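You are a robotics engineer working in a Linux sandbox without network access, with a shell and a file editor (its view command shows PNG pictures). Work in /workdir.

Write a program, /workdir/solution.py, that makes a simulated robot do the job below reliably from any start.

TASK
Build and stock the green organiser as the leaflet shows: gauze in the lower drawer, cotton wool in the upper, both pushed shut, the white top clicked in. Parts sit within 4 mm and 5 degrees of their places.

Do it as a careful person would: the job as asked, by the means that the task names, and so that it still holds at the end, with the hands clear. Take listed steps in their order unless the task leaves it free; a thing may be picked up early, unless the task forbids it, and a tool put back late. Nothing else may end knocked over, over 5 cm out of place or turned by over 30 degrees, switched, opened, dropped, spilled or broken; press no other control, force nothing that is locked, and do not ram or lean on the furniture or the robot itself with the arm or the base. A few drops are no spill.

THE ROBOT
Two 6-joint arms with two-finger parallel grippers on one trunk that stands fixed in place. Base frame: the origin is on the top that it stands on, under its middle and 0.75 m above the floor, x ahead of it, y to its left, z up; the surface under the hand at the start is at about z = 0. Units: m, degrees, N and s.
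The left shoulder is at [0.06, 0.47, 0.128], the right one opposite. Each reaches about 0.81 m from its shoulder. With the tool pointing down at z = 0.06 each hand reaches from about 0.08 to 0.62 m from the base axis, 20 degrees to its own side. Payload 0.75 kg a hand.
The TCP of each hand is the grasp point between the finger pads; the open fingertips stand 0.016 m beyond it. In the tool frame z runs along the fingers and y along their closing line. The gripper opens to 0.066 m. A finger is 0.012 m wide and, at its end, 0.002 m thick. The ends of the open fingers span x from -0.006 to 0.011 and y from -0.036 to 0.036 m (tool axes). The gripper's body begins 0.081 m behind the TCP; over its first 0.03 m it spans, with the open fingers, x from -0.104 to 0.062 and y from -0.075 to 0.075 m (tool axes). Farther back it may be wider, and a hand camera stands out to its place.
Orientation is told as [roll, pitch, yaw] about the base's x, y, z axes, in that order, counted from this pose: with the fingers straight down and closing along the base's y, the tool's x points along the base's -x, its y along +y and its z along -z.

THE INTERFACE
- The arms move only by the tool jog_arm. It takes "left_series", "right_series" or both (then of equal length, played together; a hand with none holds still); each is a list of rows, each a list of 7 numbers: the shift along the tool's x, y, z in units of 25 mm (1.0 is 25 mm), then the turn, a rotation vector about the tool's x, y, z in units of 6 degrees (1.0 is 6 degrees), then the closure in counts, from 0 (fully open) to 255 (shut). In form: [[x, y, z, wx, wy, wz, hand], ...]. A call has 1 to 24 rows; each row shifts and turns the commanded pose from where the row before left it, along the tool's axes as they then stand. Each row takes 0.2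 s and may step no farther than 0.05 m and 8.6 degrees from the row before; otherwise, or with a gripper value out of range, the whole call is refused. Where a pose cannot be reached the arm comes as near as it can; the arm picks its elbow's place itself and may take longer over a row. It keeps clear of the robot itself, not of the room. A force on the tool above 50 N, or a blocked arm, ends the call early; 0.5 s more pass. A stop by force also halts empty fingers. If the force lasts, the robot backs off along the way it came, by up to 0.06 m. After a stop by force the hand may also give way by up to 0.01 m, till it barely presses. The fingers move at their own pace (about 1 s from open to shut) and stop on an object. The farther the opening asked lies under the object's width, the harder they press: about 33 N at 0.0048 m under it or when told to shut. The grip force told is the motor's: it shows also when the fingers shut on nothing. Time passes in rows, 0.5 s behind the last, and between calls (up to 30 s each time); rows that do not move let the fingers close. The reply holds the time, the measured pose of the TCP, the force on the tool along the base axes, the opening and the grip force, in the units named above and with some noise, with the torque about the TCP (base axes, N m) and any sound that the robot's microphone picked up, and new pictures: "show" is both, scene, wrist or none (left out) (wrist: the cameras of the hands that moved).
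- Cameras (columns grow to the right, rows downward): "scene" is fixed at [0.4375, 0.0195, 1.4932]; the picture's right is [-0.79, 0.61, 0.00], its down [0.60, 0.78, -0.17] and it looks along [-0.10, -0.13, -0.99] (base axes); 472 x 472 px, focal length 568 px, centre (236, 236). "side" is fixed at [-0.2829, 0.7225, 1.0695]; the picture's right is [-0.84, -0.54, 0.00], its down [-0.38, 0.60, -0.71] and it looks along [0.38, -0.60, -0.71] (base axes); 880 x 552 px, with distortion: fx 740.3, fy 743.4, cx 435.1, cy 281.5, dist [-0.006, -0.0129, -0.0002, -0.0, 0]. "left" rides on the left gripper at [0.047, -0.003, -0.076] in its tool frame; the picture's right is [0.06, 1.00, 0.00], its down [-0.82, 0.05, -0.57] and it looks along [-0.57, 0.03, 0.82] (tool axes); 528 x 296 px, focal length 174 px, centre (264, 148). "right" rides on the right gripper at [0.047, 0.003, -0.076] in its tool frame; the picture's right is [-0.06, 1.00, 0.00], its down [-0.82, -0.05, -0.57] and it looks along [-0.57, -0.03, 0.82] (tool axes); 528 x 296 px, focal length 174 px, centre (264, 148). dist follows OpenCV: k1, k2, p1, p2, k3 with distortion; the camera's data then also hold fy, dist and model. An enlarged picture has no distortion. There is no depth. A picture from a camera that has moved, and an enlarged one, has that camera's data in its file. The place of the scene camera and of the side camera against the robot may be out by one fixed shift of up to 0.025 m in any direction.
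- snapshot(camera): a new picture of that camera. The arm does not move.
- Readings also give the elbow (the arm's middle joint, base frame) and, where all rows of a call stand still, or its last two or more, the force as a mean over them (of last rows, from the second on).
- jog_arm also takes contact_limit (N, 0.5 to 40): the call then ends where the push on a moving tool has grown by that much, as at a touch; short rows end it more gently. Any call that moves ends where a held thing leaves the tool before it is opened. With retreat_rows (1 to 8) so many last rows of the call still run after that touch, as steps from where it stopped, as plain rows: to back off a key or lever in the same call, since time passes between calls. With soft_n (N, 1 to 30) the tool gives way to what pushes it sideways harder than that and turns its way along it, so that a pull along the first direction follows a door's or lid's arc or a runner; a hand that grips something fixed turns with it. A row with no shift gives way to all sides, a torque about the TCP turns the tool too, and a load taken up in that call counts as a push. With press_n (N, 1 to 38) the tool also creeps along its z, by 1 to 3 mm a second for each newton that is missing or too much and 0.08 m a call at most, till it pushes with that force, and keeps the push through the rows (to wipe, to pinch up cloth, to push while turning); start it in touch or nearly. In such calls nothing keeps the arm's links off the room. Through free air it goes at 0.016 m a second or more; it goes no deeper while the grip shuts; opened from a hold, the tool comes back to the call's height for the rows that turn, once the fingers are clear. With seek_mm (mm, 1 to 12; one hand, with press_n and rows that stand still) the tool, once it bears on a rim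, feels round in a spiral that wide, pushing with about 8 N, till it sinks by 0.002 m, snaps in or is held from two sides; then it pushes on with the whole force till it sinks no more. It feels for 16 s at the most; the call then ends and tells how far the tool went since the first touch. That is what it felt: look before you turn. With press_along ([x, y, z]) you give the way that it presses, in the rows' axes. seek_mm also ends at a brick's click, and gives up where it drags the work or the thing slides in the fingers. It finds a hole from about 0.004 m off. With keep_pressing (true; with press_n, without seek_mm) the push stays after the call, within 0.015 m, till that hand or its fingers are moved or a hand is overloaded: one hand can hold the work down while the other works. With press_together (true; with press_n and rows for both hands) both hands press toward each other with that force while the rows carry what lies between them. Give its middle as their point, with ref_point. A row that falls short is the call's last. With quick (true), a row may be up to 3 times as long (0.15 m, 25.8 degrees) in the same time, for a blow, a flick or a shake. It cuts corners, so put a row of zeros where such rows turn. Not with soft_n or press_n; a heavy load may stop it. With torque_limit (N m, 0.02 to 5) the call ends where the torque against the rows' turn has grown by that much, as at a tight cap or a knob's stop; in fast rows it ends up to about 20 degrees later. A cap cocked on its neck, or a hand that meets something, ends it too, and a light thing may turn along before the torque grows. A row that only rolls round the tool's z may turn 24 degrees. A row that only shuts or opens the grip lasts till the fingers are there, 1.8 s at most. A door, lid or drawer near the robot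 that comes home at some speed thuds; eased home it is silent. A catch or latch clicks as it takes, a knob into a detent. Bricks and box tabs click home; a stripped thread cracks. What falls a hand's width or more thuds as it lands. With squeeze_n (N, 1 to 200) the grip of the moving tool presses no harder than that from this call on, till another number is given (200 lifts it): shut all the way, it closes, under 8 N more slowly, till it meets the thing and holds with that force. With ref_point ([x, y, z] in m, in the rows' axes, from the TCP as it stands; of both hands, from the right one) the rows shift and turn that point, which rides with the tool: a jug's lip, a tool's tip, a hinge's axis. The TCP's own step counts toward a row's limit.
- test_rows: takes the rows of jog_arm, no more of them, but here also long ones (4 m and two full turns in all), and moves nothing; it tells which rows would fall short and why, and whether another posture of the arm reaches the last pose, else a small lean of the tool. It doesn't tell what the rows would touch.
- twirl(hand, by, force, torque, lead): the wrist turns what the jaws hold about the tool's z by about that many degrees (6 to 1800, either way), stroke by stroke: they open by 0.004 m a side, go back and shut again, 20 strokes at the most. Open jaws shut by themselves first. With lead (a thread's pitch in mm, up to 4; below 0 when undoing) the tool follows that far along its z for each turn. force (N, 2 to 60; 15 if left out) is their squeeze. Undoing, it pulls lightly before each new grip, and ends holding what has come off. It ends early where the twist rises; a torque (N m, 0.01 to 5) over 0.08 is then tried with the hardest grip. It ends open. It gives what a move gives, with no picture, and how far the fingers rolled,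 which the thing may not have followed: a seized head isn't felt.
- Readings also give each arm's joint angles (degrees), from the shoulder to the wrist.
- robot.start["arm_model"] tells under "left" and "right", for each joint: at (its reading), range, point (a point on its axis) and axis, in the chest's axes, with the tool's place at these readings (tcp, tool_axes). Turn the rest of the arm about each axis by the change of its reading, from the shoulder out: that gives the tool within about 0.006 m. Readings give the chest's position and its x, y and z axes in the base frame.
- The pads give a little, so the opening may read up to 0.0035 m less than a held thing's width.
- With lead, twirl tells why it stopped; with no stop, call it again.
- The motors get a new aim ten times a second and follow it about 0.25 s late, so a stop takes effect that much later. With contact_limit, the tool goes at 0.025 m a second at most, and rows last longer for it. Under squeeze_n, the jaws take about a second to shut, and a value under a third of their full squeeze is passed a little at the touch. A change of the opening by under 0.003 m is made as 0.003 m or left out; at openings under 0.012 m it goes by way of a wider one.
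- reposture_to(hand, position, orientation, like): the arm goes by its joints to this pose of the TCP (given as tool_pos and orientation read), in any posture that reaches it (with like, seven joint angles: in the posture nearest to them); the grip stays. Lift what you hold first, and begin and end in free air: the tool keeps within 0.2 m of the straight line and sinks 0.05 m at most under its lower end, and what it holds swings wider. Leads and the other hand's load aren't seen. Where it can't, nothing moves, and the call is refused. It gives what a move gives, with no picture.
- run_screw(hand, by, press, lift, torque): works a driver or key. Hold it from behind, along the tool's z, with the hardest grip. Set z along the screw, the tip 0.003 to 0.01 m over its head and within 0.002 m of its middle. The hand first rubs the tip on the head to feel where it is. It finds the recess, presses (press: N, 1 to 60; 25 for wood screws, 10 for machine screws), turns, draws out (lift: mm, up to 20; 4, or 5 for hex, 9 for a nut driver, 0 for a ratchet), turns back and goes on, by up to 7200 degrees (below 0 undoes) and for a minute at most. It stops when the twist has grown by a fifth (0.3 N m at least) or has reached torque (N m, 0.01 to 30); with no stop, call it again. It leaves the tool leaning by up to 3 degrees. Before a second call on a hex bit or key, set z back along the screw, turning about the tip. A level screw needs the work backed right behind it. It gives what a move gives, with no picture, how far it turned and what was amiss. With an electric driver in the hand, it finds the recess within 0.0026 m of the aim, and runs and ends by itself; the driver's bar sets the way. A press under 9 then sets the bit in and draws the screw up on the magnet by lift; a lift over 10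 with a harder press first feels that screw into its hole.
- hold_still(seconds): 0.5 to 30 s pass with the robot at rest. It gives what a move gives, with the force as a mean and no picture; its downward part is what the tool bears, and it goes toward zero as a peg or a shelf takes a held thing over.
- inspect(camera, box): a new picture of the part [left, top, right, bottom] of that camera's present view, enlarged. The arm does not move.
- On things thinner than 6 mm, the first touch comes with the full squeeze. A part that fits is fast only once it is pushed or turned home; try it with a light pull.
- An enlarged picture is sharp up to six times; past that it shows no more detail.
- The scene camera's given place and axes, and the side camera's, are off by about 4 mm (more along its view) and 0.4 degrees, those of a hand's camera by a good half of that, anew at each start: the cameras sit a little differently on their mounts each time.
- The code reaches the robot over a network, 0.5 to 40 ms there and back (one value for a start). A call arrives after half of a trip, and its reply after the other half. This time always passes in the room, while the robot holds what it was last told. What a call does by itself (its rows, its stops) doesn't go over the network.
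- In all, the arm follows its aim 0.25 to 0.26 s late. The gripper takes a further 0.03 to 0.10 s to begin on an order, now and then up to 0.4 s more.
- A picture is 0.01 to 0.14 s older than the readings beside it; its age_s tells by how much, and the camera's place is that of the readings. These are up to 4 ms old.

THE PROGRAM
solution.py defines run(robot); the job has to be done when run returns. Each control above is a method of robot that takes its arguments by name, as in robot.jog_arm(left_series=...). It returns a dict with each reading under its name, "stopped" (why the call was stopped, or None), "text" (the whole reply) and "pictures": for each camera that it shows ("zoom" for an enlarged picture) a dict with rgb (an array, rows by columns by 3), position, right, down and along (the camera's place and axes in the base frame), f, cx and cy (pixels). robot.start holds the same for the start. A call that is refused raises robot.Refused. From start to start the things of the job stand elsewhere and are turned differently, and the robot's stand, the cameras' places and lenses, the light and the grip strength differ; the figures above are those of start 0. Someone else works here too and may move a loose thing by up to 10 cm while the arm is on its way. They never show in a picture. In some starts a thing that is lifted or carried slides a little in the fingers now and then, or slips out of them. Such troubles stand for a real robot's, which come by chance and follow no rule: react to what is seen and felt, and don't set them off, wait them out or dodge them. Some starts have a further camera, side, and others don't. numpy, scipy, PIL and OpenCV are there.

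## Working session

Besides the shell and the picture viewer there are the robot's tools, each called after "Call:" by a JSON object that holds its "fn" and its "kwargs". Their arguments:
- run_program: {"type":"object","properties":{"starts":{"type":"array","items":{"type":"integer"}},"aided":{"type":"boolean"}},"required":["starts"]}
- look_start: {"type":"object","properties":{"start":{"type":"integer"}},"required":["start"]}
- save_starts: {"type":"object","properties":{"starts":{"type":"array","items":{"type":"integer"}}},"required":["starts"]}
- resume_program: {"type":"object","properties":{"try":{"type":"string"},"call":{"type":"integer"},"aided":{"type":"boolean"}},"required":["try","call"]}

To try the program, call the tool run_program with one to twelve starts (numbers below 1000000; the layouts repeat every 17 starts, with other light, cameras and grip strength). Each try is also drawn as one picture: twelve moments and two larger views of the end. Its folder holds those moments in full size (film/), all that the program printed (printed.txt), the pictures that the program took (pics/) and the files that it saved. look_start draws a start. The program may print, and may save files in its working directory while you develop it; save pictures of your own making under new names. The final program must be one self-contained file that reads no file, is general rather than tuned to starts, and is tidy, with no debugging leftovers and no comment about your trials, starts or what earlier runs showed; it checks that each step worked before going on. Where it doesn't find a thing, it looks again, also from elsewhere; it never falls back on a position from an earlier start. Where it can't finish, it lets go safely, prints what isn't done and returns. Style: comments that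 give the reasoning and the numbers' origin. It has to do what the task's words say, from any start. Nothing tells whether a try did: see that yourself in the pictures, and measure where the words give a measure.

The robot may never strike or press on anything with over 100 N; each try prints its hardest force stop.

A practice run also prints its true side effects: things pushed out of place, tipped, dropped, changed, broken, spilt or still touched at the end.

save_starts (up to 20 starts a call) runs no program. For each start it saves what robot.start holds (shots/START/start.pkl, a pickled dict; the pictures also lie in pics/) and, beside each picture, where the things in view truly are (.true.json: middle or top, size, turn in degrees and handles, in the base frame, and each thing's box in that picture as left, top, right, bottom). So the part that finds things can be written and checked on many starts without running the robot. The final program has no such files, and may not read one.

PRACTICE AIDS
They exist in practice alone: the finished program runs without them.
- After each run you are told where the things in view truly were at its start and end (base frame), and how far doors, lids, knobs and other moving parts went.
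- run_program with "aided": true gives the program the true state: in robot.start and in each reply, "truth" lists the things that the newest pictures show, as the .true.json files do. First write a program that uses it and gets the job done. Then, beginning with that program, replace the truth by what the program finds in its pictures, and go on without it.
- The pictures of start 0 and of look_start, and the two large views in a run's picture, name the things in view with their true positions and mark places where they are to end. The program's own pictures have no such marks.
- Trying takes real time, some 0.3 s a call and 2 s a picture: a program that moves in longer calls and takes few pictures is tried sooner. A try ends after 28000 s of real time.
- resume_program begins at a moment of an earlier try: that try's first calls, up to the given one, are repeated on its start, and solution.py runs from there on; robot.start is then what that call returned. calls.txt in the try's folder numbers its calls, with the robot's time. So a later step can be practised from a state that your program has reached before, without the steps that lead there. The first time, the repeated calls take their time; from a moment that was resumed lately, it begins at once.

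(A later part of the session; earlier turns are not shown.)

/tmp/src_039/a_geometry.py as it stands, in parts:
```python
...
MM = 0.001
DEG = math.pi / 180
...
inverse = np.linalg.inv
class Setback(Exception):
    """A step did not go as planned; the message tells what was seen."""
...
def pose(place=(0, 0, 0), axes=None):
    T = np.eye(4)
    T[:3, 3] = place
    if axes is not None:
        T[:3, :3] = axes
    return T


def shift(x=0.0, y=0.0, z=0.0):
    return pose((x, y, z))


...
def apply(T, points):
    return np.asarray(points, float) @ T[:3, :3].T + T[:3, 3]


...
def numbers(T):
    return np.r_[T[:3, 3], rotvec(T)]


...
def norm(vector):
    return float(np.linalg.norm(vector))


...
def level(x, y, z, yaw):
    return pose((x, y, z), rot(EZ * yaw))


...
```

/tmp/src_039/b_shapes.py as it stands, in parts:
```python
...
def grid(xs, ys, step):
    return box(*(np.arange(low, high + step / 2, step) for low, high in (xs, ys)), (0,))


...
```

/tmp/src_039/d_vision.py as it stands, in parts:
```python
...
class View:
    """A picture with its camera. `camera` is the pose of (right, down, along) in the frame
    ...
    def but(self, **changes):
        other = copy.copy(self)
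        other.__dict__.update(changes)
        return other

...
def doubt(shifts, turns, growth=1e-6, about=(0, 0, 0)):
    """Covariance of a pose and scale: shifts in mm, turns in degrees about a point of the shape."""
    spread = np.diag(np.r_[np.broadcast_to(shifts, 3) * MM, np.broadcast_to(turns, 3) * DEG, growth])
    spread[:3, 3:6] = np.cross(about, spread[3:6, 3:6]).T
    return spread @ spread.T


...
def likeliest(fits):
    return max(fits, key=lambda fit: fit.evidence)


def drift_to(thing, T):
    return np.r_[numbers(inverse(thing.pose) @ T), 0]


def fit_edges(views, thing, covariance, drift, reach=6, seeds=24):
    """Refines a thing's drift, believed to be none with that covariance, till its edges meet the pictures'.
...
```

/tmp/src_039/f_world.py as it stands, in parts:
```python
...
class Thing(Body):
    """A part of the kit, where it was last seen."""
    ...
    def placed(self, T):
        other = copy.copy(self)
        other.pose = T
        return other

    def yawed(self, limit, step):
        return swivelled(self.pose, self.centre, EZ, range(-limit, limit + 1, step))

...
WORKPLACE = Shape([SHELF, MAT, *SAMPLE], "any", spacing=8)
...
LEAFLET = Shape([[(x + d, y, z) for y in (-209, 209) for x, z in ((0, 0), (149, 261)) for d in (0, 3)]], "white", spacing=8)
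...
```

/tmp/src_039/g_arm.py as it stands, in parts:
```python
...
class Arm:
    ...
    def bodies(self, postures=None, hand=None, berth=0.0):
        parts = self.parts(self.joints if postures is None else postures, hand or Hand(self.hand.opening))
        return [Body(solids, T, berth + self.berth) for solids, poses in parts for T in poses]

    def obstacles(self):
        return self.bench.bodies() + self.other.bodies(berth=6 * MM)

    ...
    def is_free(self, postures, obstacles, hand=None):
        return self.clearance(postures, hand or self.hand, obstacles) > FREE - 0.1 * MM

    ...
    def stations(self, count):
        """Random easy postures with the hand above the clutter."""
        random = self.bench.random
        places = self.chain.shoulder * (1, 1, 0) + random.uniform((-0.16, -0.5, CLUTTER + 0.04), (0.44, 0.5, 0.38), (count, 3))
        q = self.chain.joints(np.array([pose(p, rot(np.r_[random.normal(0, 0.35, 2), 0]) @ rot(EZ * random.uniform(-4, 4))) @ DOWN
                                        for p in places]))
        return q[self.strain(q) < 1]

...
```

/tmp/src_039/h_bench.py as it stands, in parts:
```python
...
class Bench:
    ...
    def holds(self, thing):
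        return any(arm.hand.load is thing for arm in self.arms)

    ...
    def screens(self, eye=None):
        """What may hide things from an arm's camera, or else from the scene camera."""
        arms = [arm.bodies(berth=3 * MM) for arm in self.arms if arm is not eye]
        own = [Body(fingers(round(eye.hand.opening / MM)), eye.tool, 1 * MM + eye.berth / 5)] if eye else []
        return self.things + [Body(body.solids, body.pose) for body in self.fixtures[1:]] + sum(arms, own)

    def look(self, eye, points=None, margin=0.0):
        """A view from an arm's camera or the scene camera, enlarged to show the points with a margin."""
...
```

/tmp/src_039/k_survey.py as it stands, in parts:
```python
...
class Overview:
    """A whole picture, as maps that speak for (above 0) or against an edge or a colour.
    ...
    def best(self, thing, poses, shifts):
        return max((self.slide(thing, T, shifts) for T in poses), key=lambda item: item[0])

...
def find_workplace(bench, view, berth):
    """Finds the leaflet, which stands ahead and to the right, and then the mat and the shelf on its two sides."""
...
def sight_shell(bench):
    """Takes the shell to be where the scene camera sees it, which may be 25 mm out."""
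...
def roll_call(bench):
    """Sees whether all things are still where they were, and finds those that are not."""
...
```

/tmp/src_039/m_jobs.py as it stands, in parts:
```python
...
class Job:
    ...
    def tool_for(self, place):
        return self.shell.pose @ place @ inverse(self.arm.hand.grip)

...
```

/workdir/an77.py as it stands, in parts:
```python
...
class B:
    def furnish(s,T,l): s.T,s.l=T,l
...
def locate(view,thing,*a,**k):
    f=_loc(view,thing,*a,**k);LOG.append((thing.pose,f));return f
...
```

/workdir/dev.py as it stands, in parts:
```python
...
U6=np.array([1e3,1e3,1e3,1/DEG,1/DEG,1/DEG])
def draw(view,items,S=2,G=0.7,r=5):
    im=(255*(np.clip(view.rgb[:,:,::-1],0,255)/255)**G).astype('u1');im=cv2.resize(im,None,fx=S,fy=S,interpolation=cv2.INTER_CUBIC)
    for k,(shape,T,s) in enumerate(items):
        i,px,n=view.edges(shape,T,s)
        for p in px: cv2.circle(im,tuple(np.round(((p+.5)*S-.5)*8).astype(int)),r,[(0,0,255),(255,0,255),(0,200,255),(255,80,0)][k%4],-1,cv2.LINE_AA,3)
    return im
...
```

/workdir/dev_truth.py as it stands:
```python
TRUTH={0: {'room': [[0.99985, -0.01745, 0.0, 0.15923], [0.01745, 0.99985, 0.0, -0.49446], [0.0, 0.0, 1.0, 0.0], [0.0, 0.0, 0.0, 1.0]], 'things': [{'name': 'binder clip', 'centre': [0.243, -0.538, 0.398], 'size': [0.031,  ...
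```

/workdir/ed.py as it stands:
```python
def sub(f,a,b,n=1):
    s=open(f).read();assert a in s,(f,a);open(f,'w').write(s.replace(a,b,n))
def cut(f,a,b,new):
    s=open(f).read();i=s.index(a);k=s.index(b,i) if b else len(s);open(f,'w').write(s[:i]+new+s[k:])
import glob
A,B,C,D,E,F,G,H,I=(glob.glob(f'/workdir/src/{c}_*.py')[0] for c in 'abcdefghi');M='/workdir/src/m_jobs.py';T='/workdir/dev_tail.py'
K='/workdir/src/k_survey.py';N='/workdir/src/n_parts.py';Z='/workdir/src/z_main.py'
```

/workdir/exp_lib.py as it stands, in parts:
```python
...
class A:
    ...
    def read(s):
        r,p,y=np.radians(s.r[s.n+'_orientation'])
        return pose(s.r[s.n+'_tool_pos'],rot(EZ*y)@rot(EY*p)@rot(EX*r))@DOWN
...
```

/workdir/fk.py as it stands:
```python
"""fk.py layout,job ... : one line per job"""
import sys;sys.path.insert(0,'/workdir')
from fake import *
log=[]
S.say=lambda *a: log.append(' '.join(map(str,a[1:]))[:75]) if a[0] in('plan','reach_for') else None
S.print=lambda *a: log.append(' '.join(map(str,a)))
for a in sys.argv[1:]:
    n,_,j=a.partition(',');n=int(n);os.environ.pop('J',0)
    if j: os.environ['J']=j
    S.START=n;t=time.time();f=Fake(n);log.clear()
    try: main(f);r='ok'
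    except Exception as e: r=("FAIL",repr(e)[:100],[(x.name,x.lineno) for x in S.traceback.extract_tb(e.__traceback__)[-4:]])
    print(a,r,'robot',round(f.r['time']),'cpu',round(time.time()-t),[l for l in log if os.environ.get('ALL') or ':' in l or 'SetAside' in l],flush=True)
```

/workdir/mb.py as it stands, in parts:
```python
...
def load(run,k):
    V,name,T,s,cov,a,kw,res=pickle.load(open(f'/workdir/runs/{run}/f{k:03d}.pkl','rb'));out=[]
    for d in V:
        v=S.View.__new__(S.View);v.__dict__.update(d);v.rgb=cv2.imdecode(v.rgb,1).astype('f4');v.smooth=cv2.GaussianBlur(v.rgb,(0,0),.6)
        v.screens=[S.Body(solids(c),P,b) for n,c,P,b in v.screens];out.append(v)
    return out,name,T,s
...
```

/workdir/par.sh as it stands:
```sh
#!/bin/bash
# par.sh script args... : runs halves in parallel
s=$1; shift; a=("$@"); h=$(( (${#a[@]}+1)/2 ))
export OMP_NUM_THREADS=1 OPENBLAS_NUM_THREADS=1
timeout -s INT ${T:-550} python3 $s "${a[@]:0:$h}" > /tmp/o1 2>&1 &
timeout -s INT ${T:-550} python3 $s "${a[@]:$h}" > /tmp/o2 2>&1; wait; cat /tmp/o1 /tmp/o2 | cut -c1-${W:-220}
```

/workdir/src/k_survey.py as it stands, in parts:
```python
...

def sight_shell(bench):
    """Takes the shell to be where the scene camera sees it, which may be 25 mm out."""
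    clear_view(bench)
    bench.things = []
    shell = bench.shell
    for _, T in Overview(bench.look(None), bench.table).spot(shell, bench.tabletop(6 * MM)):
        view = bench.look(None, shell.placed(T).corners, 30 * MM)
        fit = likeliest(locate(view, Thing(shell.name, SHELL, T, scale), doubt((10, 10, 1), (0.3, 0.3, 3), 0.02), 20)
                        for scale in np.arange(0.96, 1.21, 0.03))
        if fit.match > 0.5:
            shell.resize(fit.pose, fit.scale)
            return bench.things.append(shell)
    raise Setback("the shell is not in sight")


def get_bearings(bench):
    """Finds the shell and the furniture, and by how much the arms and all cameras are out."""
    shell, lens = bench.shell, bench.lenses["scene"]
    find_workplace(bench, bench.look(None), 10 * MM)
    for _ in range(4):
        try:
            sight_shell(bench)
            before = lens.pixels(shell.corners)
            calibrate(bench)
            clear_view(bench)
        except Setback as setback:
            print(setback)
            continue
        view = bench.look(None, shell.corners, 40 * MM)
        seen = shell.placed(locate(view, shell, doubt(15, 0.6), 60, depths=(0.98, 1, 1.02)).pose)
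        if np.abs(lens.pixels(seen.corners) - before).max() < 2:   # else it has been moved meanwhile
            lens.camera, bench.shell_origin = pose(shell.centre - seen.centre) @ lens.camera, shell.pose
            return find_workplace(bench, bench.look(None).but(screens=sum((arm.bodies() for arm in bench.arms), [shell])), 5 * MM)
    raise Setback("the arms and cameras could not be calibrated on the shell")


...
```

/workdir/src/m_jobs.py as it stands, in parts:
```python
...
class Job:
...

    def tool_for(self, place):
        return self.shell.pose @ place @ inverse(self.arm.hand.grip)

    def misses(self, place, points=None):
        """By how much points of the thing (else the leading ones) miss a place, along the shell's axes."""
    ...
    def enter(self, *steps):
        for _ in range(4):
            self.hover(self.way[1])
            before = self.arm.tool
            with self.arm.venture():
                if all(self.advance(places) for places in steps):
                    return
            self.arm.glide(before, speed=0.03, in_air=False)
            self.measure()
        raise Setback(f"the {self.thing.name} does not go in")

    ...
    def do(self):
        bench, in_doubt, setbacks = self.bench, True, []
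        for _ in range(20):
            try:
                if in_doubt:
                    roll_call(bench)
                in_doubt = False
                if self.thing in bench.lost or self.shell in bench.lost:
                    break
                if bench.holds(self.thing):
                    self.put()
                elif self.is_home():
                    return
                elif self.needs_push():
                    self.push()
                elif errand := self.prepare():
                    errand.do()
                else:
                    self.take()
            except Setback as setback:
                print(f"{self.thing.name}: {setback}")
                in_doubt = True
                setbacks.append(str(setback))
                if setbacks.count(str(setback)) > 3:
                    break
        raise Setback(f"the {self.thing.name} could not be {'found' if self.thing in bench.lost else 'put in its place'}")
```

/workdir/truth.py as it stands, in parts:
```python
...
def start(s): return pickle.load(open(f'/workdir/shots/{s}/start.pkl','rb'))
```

```bash
cd /workdir && ls runs/040_start242/pics; cat runs/040_start242/calls.txt | cut -c1-200; cat an77.py; sed -n 1,60p fake.py; tail -40 runs/040_start240/calls.txt | cut -c1-140
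```

```text
000_left.json
000_left.png
000_right.json
000_right.png
000_scene.json
000_scene.png
000_side.json
000_side.png
001_zoom.json
001_zoom.png
1 0.1 s inspect
2 4.7 s jog_arm
3 8.2 s jog_arm
"""workplace benchmark on the runs' pictures: an77.py part"""
exec(open('dev.py').read())
exec(open('dev_truth.py').read())
if os.path.exists('alt.py'): exec(open('alt.py').read())
cases=pickle.load(open('ws.pkl','rb'))
class B:
    def furnish(s,T,l): s.T,s.l=T,l
_loc=locate
def locate(view,thing,*a,**k):
    f=_loc(view,thing,*a,**k);LOG.append((thing.pose,f));return f
P=np.array([[0,0,0],[.41,.55,0]]);t0=time.time();E=[]
for r,k,n,i in cases[int(sys.argv[1])::2]:
    LOG=[];V,_,T,*_=loadfit(r,k);b=B();b.table=T[2,3]
    find_workplace(b,V[0],.005);R=np.array(TRUTH[n%17]['room'])
    err=lambda T:((apply(T,P)-apply(R,P))[:,:2].ravel()*1e3).round().astype(int)
    E.append((i,np.abs(err(b.T)).max()))
    if np.abs(err(b.T)).max()>(12 if i else 32): print(r,k,n%17,'coarse',err(LOG[-1][0]),'fine',err(b.T),round(LOG[-1][1].match,2),flush=True)
E=np.array(E);print('mean',E[E[:,0]>0,1].mean(),E[E[:,0]==0,1].mean(),(time.time()-t0)/len(E))
"""kinematic stand-in for the robot: python3 fake.py layouts..."""
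import sys,os,time,numpy as np
sys.path.insert(0,'/workdir');import truth
os.makedirs('/tmp/fake',exist_ok=True);os.chdir('/tmp/fake')
import solution as S
class Fake:
    class Refused(Exception): pass
    def __init__(s,n):
        s.start=truth.start(n);s.r=dict(s.start);s.T={};s.M={};s.r['time']=0;s.r['text']='heard';s.r['stopped']=None;s.r['heard']='snap'
        for a in('left','right'):
            r,p,y=np.radians(s.r[a+'_orientation']);s.T[a]=S.pose(s.r[a+'_tool_pos'],S.rot(S.EZ*y)@S.rot(S.EY*p)@S.rot(S.EX*r))@S.DOWN
            s.M[a]=S.inverse(s.T[a])@S.given_camera(s.start['pictures'][a])
    def hold_still(s,seconds): return dict(s.r)
    def jog_arm(s,**k):
        for a in s.T:
            rows=k.get(a+'_series',[]);assert len(rows)<=24
            for row in rows:
                v=np.array(row[:6])*S.ROW_UNITS;assert S.norm(v[:3])<.05 and S.norm(v[3:])<8.6*S.DEG,row
                s.T[a]=s.T[a]@S.small(v);s.r[a+'_gripper_width']=.066*(1-row[6]/255);s.r['time']+=.2
                if row[6]==255: s.r[a+'_gripper_width']=s.width
            s.r[a+'_tool_pos']=s.T[a][:3,3].copy();s.r[a+'_orientation']=S.Rotation.from_matrix((s.T[a]@S.DOWN)[:3,:3]).as_euler('xyz',degrees=True)
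        s.r['time']+=.5;return dict(s.r)
    def inspect(s,camera,box):
        p=dict(s.start['pictures'][camera]);h,w=p['rgb'].shape[:2];assert 0<=box[0]<box[2]<=w and 0<=box[1]<box[3]<=h,box
        z=w/(box[2]-box[0]);p.update(f=p['f']*z,cx=(p['cx']-box[0])*z,cy=(p['cy']-box[1])*z)
        if camera in s.T: C=s.T[camera]@s.M[camera];p.update(position=C[:3,3],right=C[:3,0],down=C[:3,1],along=C[:3,2])
        return dict(pictures=dict(zoom=p),stopped=None,text='')
S.FRICTION[:]=0;S.FAKE=True
S.locate=lambda view,thing,*a,**k: S.Fit(thing.pose,thing.scale,.8,300,S.doubt(.3,.1),200)
S.triangulate=lambda views,thing,cov,*a: (S.Fit(thing.pose,thing.scale,.8,300,cov/9,200,np.zeros(14)),slice(14))
def _rc(b): b.things+=b.lost;b.lost=[]
S.roll_call=_rc
def main(f):
    b=S.Bench(S.Counting(f))
    for j in S.truth_jobs(b):
        if os.environ.get('J',j.thing.name)!=j.thing.name: j.thing.pose=b.shell.pose@j.home;continue
        j.do()
_t=S.Job.take
def take(j):
    j.bench.robot.robot.width=.002 if j.wall else .02;_t(j)
S.Fit.weakest_match=lambda *a:1.
_bo=S.Arm.back_out
def bo(a,o): a.bench.robot.robot.width=0.;_bo(a,o)
S.Arm.back_out=bo
S.Job.take=take
if __name__=='__main__':
    for n in map(int,sys.argv[1:]):
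        S.START=n;S.T0=time.time();S.COUNT[0]=0;print('=== layout',n);f=Fake(n)
        try: main(f)
        except Exception as e: print("FAIL",repr(e)[:200],[(x.name,x.lineno) for x in S.traceback.extract_tb(e.__traceback__)[1:]])
        print('robot time',round(f.r['time']),'cpu',round(time.time()-S.T0))
509 783.8 s jog_arm
510 787.1 s jog_arm
511 794.8 s jog_arm
512 798.3 s jog_arm
513 801.8 s jog_arm
514 803.3 s jog_arm
515 803.3 s inspect
516 803.3 s inspect
517 803.9 s inspect
518 803.9 s inspect
519 805.5 s jog_arm
520 805.5 s inspect
521 805.5 s inspect
522 806.1 s inspect
523 806.1 s inspect
524 807.7 s jog_arm
525 808.6 s jog_arm
526 809.5 s jog_arm
527 810.5 s jog_arm
528 811.4 s jog_arm
529 811.4 s inspect
530 811.4 s inspect
531 812.0 s inspect
532 812.0 s inspect
533 812.8 s inspect
534 812.8 s inspect
535 813.4 s inspect
536 813.4 s inspect
537 815.9 s jog_arm
538 817.6 s jog_arm
539 818.9 s jog_arm
540 819.8 s jog_arm
541 819.8 s inspect
542 819.8 s inspect
543 820.4 s inspect
544 820.4 s inspect
545 822.9 s jog_arm
546 828.0 s jog_arm
547 831.6 s jog_arm
548 834.9 s jog_arm
```

Call:
{"fn": "save_starts", "kwargs": {"starts": [242,240,236]}}

```text
shots/242: start.pkl, pics/000_scene.true.json, pics/000_right.true.json, pics/000_left.true.json, pics/000_side.true.json
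shots/240: start.pkl, pics/000_scene.true.json, pics/000_right.true.json, pics/000_left.true.json, pics/000_side.true.json
shots/236: start.pkl, pics/000_scene.true.json, pics/000_right.true.json, pics/000_left.true.json, pics/000_side.true.json
```

```bash
cd /workdir && cat > an87.py <<'E'
"""start of a run offline: an87.py start"""
exec(open('dev.py').read())
exec(open('dev_truth.py').read())
class R:
    class Refused(Exception): pass
    def __init__(s,n): s.start=pickle.load(open(f'shots/{n}/start.pkl','rb'))
n=int(sys.argv[1]);b=Bench(R(n))
view=View(b.robot.start['pictures']['scene'],b.lenses['scene'].camera,b.screens(None))
find_workplace(b,view,10*MM)
Rm=np.array(TRUTH[n%17]['room']);print(b.workplace[:3,3],Rm[:3,3],numbers(inverse(Rm)@b.workplace)*U6, b.fixtures[2].pose[:3,3])
for arm in b.arms:
    st=arm.stations(500);print(arm.name,len(st),arm.is_free(st,arm.obstacles()).sum(),[int(arm.is_free(st,[o]).sum()) for o in arm.obstacles()])
cv2.imwrite('v/a.png',draw(view,[(LEAFLET,b.fixtures[2].pose,1),(WORKPLACE,b.workplace,1)],2))
E
python3 an87.py 242
```

```text
[ 0.19 -0.3  -0.  ] [ 0.19 -0.45 -0.  ] [  1.97 151.23   0.7    0.01  -0.02  -3.32] [ 0.58 -0.13 -0.  ]
left 278 227 [239, 230, 239, 238, 239, 239, 239, 239, 239, 239, 239, 237, 239, 239, 239, 239, 239]
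right 270 0 [234, 224, 234, 234, 231, 85, 234, 0, 234, 161, 233, 232, 234, 234, 232, 221, 228]
```

View /workdir/v/a.png

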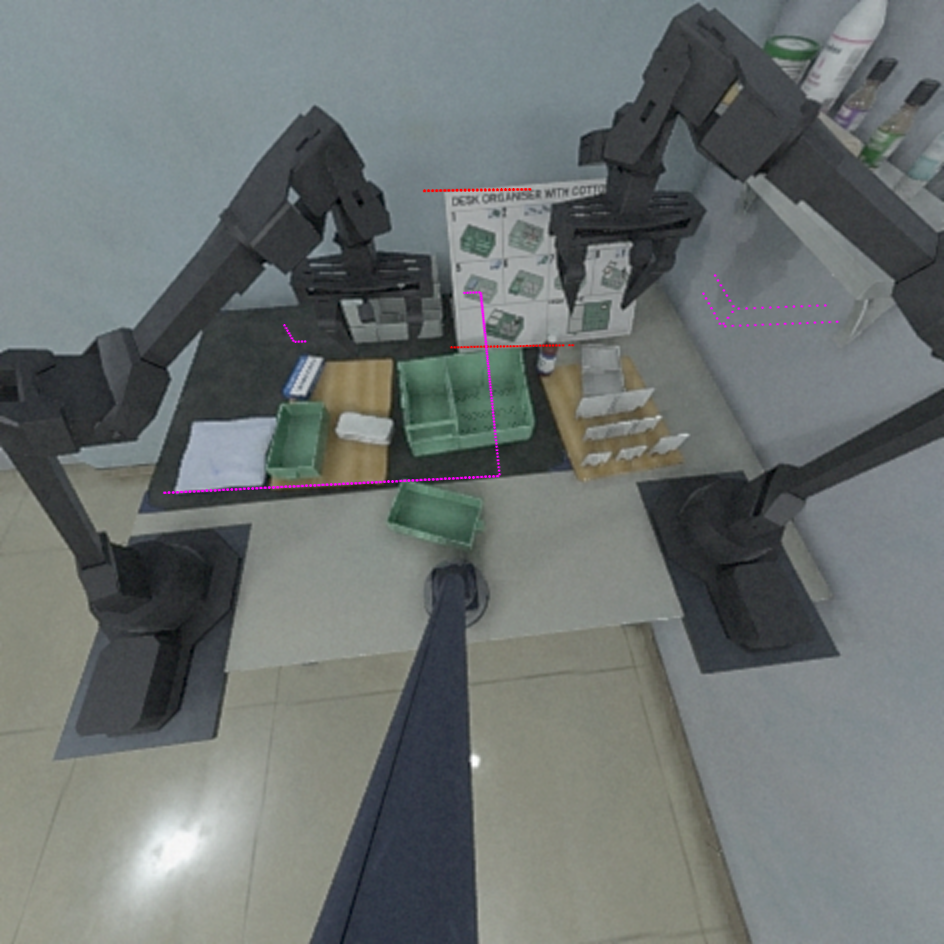

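```bash
cd /workdir && ls shots | wc -l && cat > an88.py <<'E'
"""first room fit on saved starts: an88.py part"""
exec(open('dev.py').read())
exec(open('dev_truth.py').read())
if os.path.exists('alt.py'): exec(open('alt.py').read())
class R:
    class Refused(Exception): pass
    def __init__(s,n): s.start=pickle.load(open(f'shots/{n}/start.pkl','rb'))
ns=sorted(int(d) for d in os.listdir('shots') if d.isdigit())
if os.environ.get('NS'): ns=list(map(int,os.environ['NS'].split()))
P=np.array([[0,0,0],[.41,.55,0]]);t0=time.time();E=[]
for n in ns[int(sys.argv[1])::2]:
    b=Bench(R(n));view=View(b.robot.start['pictures']['scene'],b.lenses['scene'].camera,b.screens(None))
    find_workplace(b,view,10*MM)
    Rm=np.array(TRUTH[n%17]['room']);e=((apply(b.workplace,P)-apply(Rm,P))[:,:2].ravel()*1e3).round().astype(int)
    l=(apply(inverse(Rm),b.fixtures[2].pose[:3,3])[:2]*1e3).round()-(362,190)
    E.append(np.abs(e).max())
    if E[-1]>38 or os.environ.get('NS'): print(n,n%17,e,'leaflet',l,flush=True)
print(len(E),'mean',np.mean(E),'time',(time.time()-t0)/len(E))
E
ls alt.py; ./par.sh an88.py 0 1; python3 -c "
exec(open('dev_truth.py').read())
import numpy as np
for k in range(17):
    R=np.array(TRUTH[k]['room']);print(k,R[:2,3].round(3),round(np.degrees(np.arctan2(R[1,0],R[0,0])),1),(R@[.362,.19,0,1])[:2].round(3),(np.linalg.inv(R)@[.06,-.47,0,1])[:2].round(3))"
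```

```text
79
40 mean 14.625 time 1.5432079970836639
242 4 [  2 151  33 127] leaflet [ 22. 136.]
39 mean 17.794871794871796 time 1.5510403498625145
0 [ 0.159 -0.494] 1.0 [ 0.518 -0.298] [-0.099  0.026]
1 [ 0.193 -0.439] 1.0 [ 0.552 -0.243] [-0.134 -0.028]
2 [ 0.245 -0.452] 3.0 [ 0.596 -0.244] [-0.185 -0.008]
3 [ 0.226 -0.435] 2.0 [ 0.582 -0.232] [-0.168 -0.029]
4 [ 0.192 -0.453] 0.0 [ 0.554 -0.263] [-0.132 -0.017]
5 [ 0.266 -0.413] 6.0 [ 0.606 -0.186] [-0.211 -0.035]
6 [ 0.24  -0.406] 5.0 [ 0.584 -0.186] [-0.185 -0.048]
7 [ 0.197 -0.426] 0.0 [ 0.559 -0.236] [-0.137 -0.044]
8 [ 0.196 -0.456] 0.0 [ 0.558 -0.266] [-0.136 -0.014]
9 [ 0.178 -0.454] -5.0 [ 0.555 -0.296] [-0.116 -0.026]
10 [ 0.236 -0.475] 5.0 [ 0.58  -0.255] [-0.175  0.021]
11 [ 0.187 -0.463] -3.0 [ 0.559 -0.292] [-0.127 -0.014]
12 [ 0.179 -0.461] -3.0 [ 0.551 -0.29 ] [-0.119 -0.016]
13 [ 0.251 -0.406] 5.0 [ 0.595 -0.186] [-0.196 -0.047]
14 [ 0.195 -0.519] -2.0 [ 0.563 -0.342] [-0.136  0.044]
15 [ 0.235 -0.492] 5.0 [ 0.579 -0.272] [-0.173  0.038]
16 [ 0.17  -0.451] -4.0 [ 0.545 -0.287] [-0.109 -0.026]ls: cannot access 'alt.py': No such file or directory
```

```bash
cd /workdir && ls shots | tr '\n' ' '; grep -n "def colour_maps" -A28 src/d_vision.py; cat > an89.py <<'E'
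exec(open('dev.py').read())
exec(open('dev_truth.py').read())
class R:
    def __init__(s,n): s.start=pickle.load(open(f'shots/{n}/start.pkl','rb'))
ns=sorted(int(d) for d in os.listdir('shots') if d.isdigit())
for n in ns[int(sys.argv[1])::2]:
    b=Bench(R(n));view=View(b.robot.start['pictures']['scene'],b.lenses['scene'].camera,b.screens(None))
    Rm=np.array(TRUTH[n%17]['room']);tr=(Rm@[.362,.19,0,1])[:2]
    leaflet = Thing("leaflet", LEAFLET, shift(0.55, -0.25, 0), 1.0)
    o=Overview(view,0);res=[]
    for y in np.arange(-.2,.2,.04):
        s,T=o.best(leaflet, leaflet.yawed(18, 1), grid((-0.2, 0.2), (y, y+.04), 4 * MM));res.append((s,norm(T[:2,3]-tr)))
    good=max([s for s,d in res if d<.045],default=0);bad=max(s for s,d in res if d>=.06)
    if good-bad<.12: print(n,n%17,'%.2f %.2f'%(good,bad),flush=True)
E
./par.sh an89.py 0 1
```

```text
0 1 10 1001 1002 1018 1019 1035 1036 1052 1053 1069 1070 1086 1087 11 1103 1104 1120 1121 1137 1154 1188 12 13 14 15 16 17 18 19 2 20 21 22 23 236 24 240 242 25 26 27 28 29 3 30 31 32 33 34 35 36 37 38 39 4 40 41 42 43 44 45 46 47 48 49 5 50 52 53 55 58 6 63 7 70 8 9 84:def colour_maps(view):
85-    """How well each pixel fits each colour that the models name, from 0 to 1."""
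86-    def ramp(values, no, yes):
87-        return np.clip((values - no) / (yes - no), 0, 1)
88-
89-    log = np.log(view.smooth + 5)
90-    light = log.mean(-1)
91-    tint = log - light[..., None]
92-    chroma = np.abs(tint).max(-1)
93-    cast = np.median(tint[chroma <= max(0.15, np.percentile(chroma, 20))], axis=0)   # most of the room is grey
94-    red, green, blue = np.moveaxis(tint - cast, -1, 0)
95-    green, warm, light = green - (red + blue) / 2, red - blue, light - np.percentile(light, 97)
96-    grey, blue = ramp(green, 0.14, 0.07) * ramp(abs(warm - 0.03), 0.3, 0.14), ramp(warm + green.clip(0), -0.2, -0.45)
97-    white, bright = grey * ramp(light, -1.15, -0.75), grey * ramp(light, -0.45, -0.2)
98-    return {"green": ramp(green, 0.08, 0.17), "knob": ramp(green, 0.06, 0.15), "white": white, "bright": bright,
99-            "pale": (white + bright) / 2, "wood": ramp(warm, 0.15, 0.33),
100-            "brown": ramp(warm, 0.05, 0.2) * ramp(light, -0.6, -0.95),
101-            "label": np.maximum(white, blue) * ndimage.maximum_filter(ndimage.uniform_filter(blue, 4), 31)}
102-
103-
104-def edge_motion(view, shape, T, scale, index, pixels, normals):
105-    """The edge points' weights, and how each moves across its edge with the shape's shift, turn and growth."""
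106-    local = shape.points[index] * scale
107-    points = apply(T, local)
108-    eye_frame = apply(inverse(view.camera), points)
109-    pull = np.c_[normals, -(normals * eye_frame[:, :2]).sum(1) / eye_frame[:, 2]] * view.f / eye_frame[:, 2:]
110-    pull = pull @ view.camera[:3, :3].T @ T[:3, :3]
111-    # Points that crowd together in the picture tell no more than a few would.
112-    apart = np.linalg.norm(view.pixels(points + 3 * MM * shape.along[index] @ T[:3, :3].T) - pixels, axis=1)
242 4 0.38 0.38
```

```bash
cd /workdir && cat > alt.py <<'E'
DBG=[]
def find_workplace(bench, view, berth):
    """Finds the leaflet, which stands ahead and to the right, together with the mat and the shelf on its two sides."""
    leaflet, overview = Thing("leaflet", LEAFLET, shift(0.55, -0.25, bench.table), 1.0, berth), Overview(view, bench.table)
    # The leaflet leans on the far wall, about 0.36 m along the shelf and, less surely, 0.19 m out from it.
    stand = np.array([0.362, 0.19, 0])
    covariance, found = doubt((6, 15, 1), (0.2, 0.2, 2), about=stand), []
    DBG.clear()
    for y in (-0.2, -0.1, 0, 0.1):   # the hands may hide its ends, so it is tried at several places along the wall
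        s,T = overview.best(leaflet, leaflet.yawed(18, 1), grid((-0.2, 0.2), (y, y + 0.1), 4 * MM))
        guess=leaflet.placed(T)
        first = locate(view, guess, doubt((12, 12, 1), (0.2, 0.2, 2)), 12, guess.yawed(4, 1))
        guess.pose, workplace = first.pose, Thing("workplace", WORKPLACE, first.pose @ pose(-stand), 1.0)
        starts = (first.pose @ level(0, aside * MM, 0, yaw * DEG) @ pose(-stand)
                   for aside in range(-24, 25, 12) for yaw in (-3, -1, 1, 3))
        fit = likeliest(fit_edges([view.but(screens=[*view.screens, guess])], workplace, covariance, drift_to(workplace, T)) for T in starts)
        found.append((first.evidence + fit.evidence, fit.pose, guess));DBG.append((s,first.evidence,fit.evidence,fit.pose))
    bench.furnish(*max(found, key=lambda item: item[0])[1:])
def margins(R,tag):
    P=np.array([[0,0,0],[.41,.55,0]]);e=np.array([np.abs(apply(d[3],P)-apply(R,P)).max() for d in DBG]);v=np.array([d[:3] for d in DBG])
    out=[]
    for sc in (v[:,0]*100,v[:,1]+v[:,2],v[:,0]*100+v[:,1]+v[:,2]): out.append(round(sc[e<.04].max(initial=-999)-sc[e>=.04].max(initial=-999)))
    if min(out)<12: print(tag,out,v.round(2).tolist(),(e*1e3).round(),flush=True)
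E
sed -i 's/^    E.append(np.abs(e).max())/    E.append(np.abs(e).max());"margins" in dir() and margins(Rm,(n,n%17))/' an88.py; sed -i 's/^    E.append((i,np.abs(err(b.T)).max()))/&;"margins" in dir() and margins(R,(r,k,n%17))/' an77.py; ./par.sh an88.py 0 1;  T=400 ./par.sh an77.py 0 1
```

```text
(40, 6) [24, 11, 35] [[0.31, 8.66, -0.53], [0.47, 5.38, -1.1], [0.75, 18.39, 0.24], [0.51, 9.22, -1.64]] [144. 102.  15.  91.]
40 mean 14.625 time 3.7874489426612854
(236, 15) [34, 10, 44] [[0.5, 11.71, 3.22], [0.84, 16.6, 8.12], [0.8, 15.73, 8.04], [0.49, 11.6, -4.66]] [ 87.  10.  10. 116.]
(242, 4) [0, 17, 17] [[0.19, -1.65, -13.71], [0.37, 3.32, 10.58], [0.38, 1.3, 1.65], [0.38, -0.33, -2.92]] [224.  10.  35. 151.]
39 mean 14.179487179487179 time 3.7768514584272337
032_start193 27 6 coarse [338 254 338 254] fine [  0  -4 -14   4] 0.49
025_start114 27 12 coarse [403 340 439 308] fine [14 -9  9 -4] 0.41
mean 8.625 13.680851063829786 3.954270642901224
034_start195 27 8 coarse [374 319 384 312] fine [ 7  5 14 -1] 0.57
030_start177 27 7 coarse [365 315 355 322] fine [ -5  -3 -14   4] 0.5
026_start121 27 2 coarse [365 309 414 274] fine [13  2 20 -3] 0.38
026_start108 27 6 coarse [338 262 338 262] fine [-10  -1 -15   2] 0.36
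023_start104 27 2 coarse [365 326 395 306] fine [15 -3 17 -4] 0.42
mean 7.333333333333333 13.0 4.268013069706578
```

```bash
cd /workdir && rm alt.py && PYTHONPATH=. python3 - <<'E'
from ed import *
cut(K,'def find_workplace(','def sight_shell(','''def find_workplace(bench, view, berth):
    """Finds the leaflet, which stands ahead and to the right, together with the mat and the shelf on its two sides."""
    guess, overview = Thing("leaflet", LEAFLET, shift(0.55, -0.25, bench.table), 1.0, berth), Overview(view, bench.table)
    # The leaflet leans on the far wall, about 0.36 m along the shelf and, less surely, 0.19 m out from it.
    stand = np.array([0.362, 0.19, 0])
    covariance, found = doubt((6, 15, 1), (0.2, 0.2, 2), about=stand), []
    for y in (-0.2, -0.1, 0, 0.1):   # the hands may hide its ends, so several places along the wall are tried
        likeness, T = overview.best(guess, guess.yawed(18, 1), grid((-0.2, 0.2), (y, y + 0.1), 4 * MM))
        first = locate(view, guess.placed(T), doubt((12, 12, 1), (0.2, 0.2, 2)), 12, guess.placed(T).yawed(4, 1))
        leaflet, workplace = guess.placed(first.pose), Thing("workplace", WORKPLACE, first.pose @ pose(-stand), 1.0)
        starts = (first.pose @ level(0, aside * MM, 0, yaw * DEG) @ pose(-stand)
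                  for aside in range(-24, 25, 12) for yaw in (-3, -1, 1, 3))
        rest = view.but(screens=[*view.screens, leaflet])
        second = likeliest(fit_edges([rest], workplace, covariance, drift_to(workplace, T)) for T in starts)
        found.append((100 * likeness + first.evidence + second.evidence, second.pose, leaflet))
    bench.furnish(*max(found, key=lambda item: item[0])[1:])


''')
sub(K,'''    find_workplace(bench, bench.look(None), 10 * MM)
    for _ in range(4):
        try:
''','''    for _ in range(4):
        find_workplace(bench, bench.look(None).but(screens=arm_screens(bench)), 10 * MM)
        try:
''')
E
awk '{print $4}' runs/040_start240/calls.txt | sort | uniq -c; grep -n hold_still runs/040_start240/calls.txt | tr '\n' ';'; ls runs/040_start240/pics | tail -30 | tr '\n' ' '; cat mont.py
```

```text
     10 hold_still
    245 inspect
    293 jog_arm
44:44 121.1 s hold_still;73:73 206.2 s hold_still;118:118 261.6 s hold_still;167:167 325.6 s hold_still;213:213 388.9 s hold_still;255:255 436.0 s hold_still;297:297 493.1 s hold_still;378:378 599.2 s hold_still;409:409 645.0 s hold_still;494:494 753.4 s hold_still;568_zoom.json 568_zoom.png 569_zoom.json 569_zoom.png 570_zoom.json 570_zoom.png 576_zoom.json 576_zoom.png 577_zoom.json 577_zoom.png 578_zoom.json 578_zoom.png 579_zoom.json 579_zoom.png 580_zoom.json 580_zoom.png 581_zoom.json 581_zoom.png 582_zoom.json 582_zoom.png 583_zoom.json 583_zoom.png 588_zoom.json 588_zoom.png 589_zoom.json 589_zoom.png 590_zoom.json 590_zoom.png 591_zoom.json 591_zoom.png import sys,cv2,numpy as np,os
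# usage: [G=gamma] [S=scale] mont.py out cols files...
out=sys.argv[1];cols=int(sys.argv[2]);fs=sys.argv[3:]
S=float(os.environ.get('S',1));G=float(os.environ.get('G',0.7))
ims=[cv2.imread(f) for f in fs]
ims=[cv2.resize(i,None,fx=S,fy=S,interpolation=cv2.INTER_AREA if S<1 else cv2.INTER_CUBIC) for i in ims]
h=max(i.shape[0] for i in ims);w=max(i.shape[1] for i in ims)
rows=-(-len(ims)//cols)
M=np.zeros((rows*h,cols*w,3),np.uint8)
for k,i in enumerate(ims):
    i=(255*(i/255.)**G).astype(np.uint8)
    cv2.putText(i,os.path.basename(fs[k])[:-4][:30],(3,12),0,0.4,(0,255,255),1)
    M[k//cols*h:k//cols*h+i.shape[0],k%cols*w:k%cols*w+i.shape[1]]=i
cv2.imwrite(out,M)
```

```bash
cd /workdir && PYTHONPATH=. python3 - <<'E'
from ed import *
sub(K,'''def find_workplace(bench, view, berth):
    """Finds the leaflet, which stands ahead and to the right, together with the mat and the shelf on its two sides."""
''','''def find_workplace(bench, berth):
    """Finds the leaflet, which stands ahead and to the right, together with the mat and the shelf on its two sides."""
    bench.fixtures = []
    view = bench.look(None)
''')
sub(K,'find_workplace(bench, bench.look(None).but(screens=arm_screens(bench)), 10 * MM)','find_workplace(bench, 10 * MM)')
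sub(K,'find_workplace(bench, bench.look(None).but(screens=sum((arm.bodies() for arm in bench.arms), [shell])), 5 * MM)','find_workplace(bench, 5 * MM)')
sub('an88.py','find_workplace(b,view,10*MM)','b.look=lambda e:view;find_workplace(b,10*MM)')
sub('an87.py','find_workplace(b,view,10*MM)','b.look=lambda e:view;find_workplace(b,10*MM)')
sub('an77.py','find_workplace(b,V[0],.005)','b.look=lambda e:V[0];find_workplace(b,.005)')
E
grep -n find_workplace dev_tail.py fk.py src/*.py; awk 'NR>=290{printf "%s%s ", (NR%10==0? NR":":""), substr($4,1,1)}' runs/040_start240/calls.txt; cat runs/040_start240/printed.txt; ls runs/040_start240/film
```

```text
src/k_survey.py:71:def find_workplace(bench, berth):
src/k_survey.py:110:        find_workplace(bench, 10 * MM)
src/k_survey.py:123:            return find_workplace(bench, 5 * MM)
290:j j j i i i i h i j 300:j j j j i j j i j j 310:j j j j j j j j j j 320:i i j i i i i j i i 330:i i j j j j j j j i 340:i i i j i i i i j i 350:i i i j j j i i i i 360:j j j j j j j i i i 370:i j j j i i i i h i 380:j j j i j i j j j j 390:j j j j j j i i j i 400:i j j j j i i i i h 410:i j j j i j j i j j 420:j j j j j j j j i i 430:j i i i i j j j j j 440:i i i i j j j j j j 450:j j i i i i j i i i 460:i j i i i i j j j i 470:i i i j j j j j j j 480:j j j i i i i j j j 490:i i i i h i j j j i 500:j i j j j j j j j j 510:j j j j j i i i i j 520:i i i i j j j j j i 530:i i i i i i i j j j 540:j i i i i j j j j Stopped, the cotton wool could not be found. Not done: cotton wool, bottle, top.
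00_0s.png
01_35s.png
02_67s.png
03_113s.png
04_153s.png
05_200s.png
06_255s.png
07_319s.png
08_399s.png
09_557s.png
10_687s.png
11_835s.png
```

View /workdir/runs/040_start240/film.png

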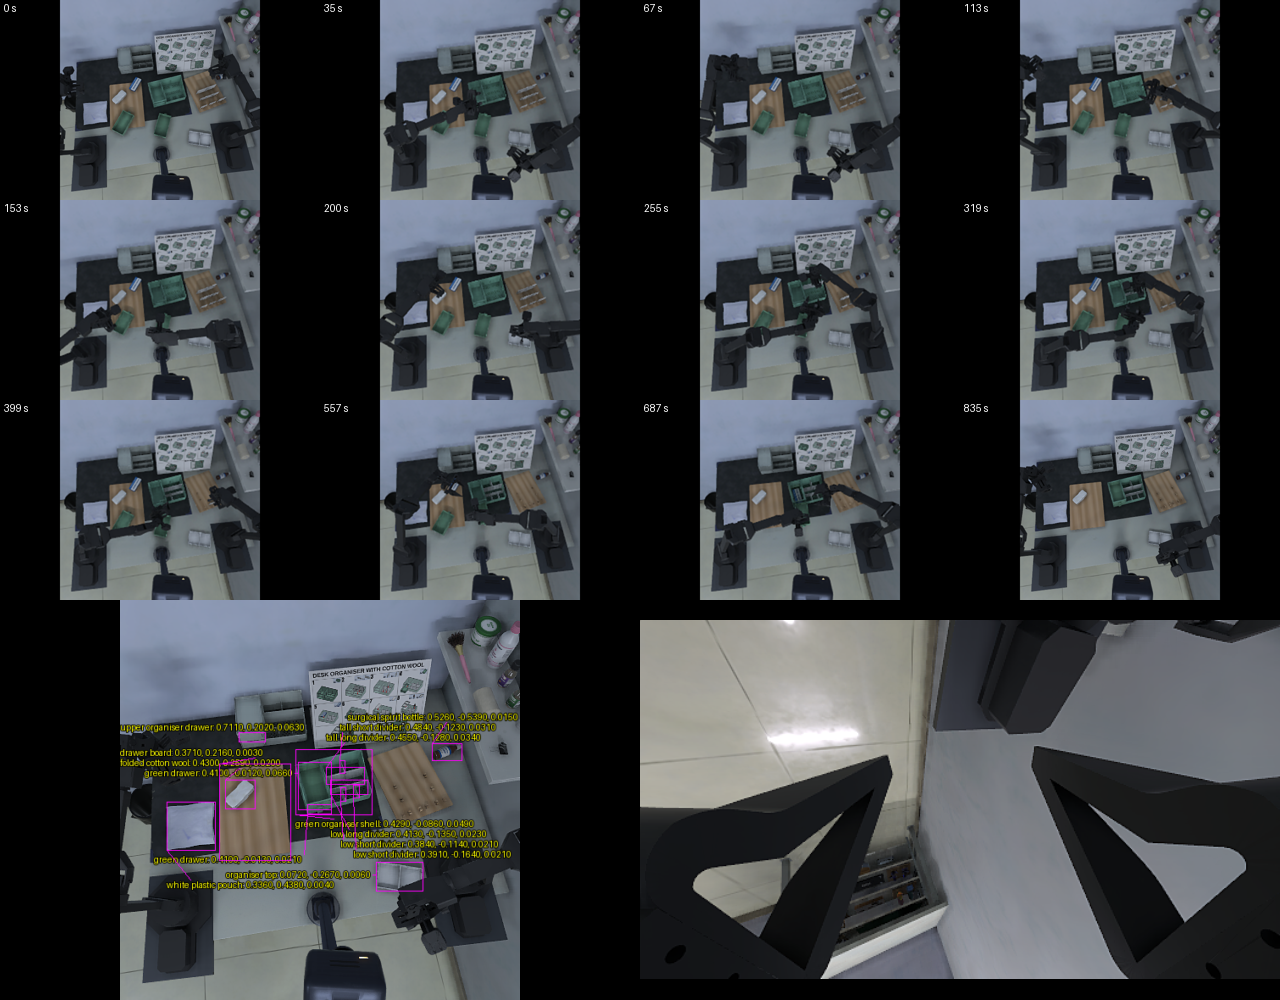

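```bash
cd /workdir && PYTHONPATH=. python3 - <<'E'
from ed import *
sub(M,'''    def tool_for(self, place):
''','''    def tool_for(self, place):
        if not self.bench.holds(self.thing):   # between two moves, no stop tells of that
            raise Setback("it has slipped from the fingers")
''')
sub(M,'''                if in_doubt:
                    roll_call(bench)''','''                if in_doubt or self.thing in bench.lost:
                    roll_call(bench)''')
E
python3 mont.py v/a.png 4 $(ls runs/040_start240/pics/*zoom.png | tail -23 | head -12)
```

```text
(no output)
```

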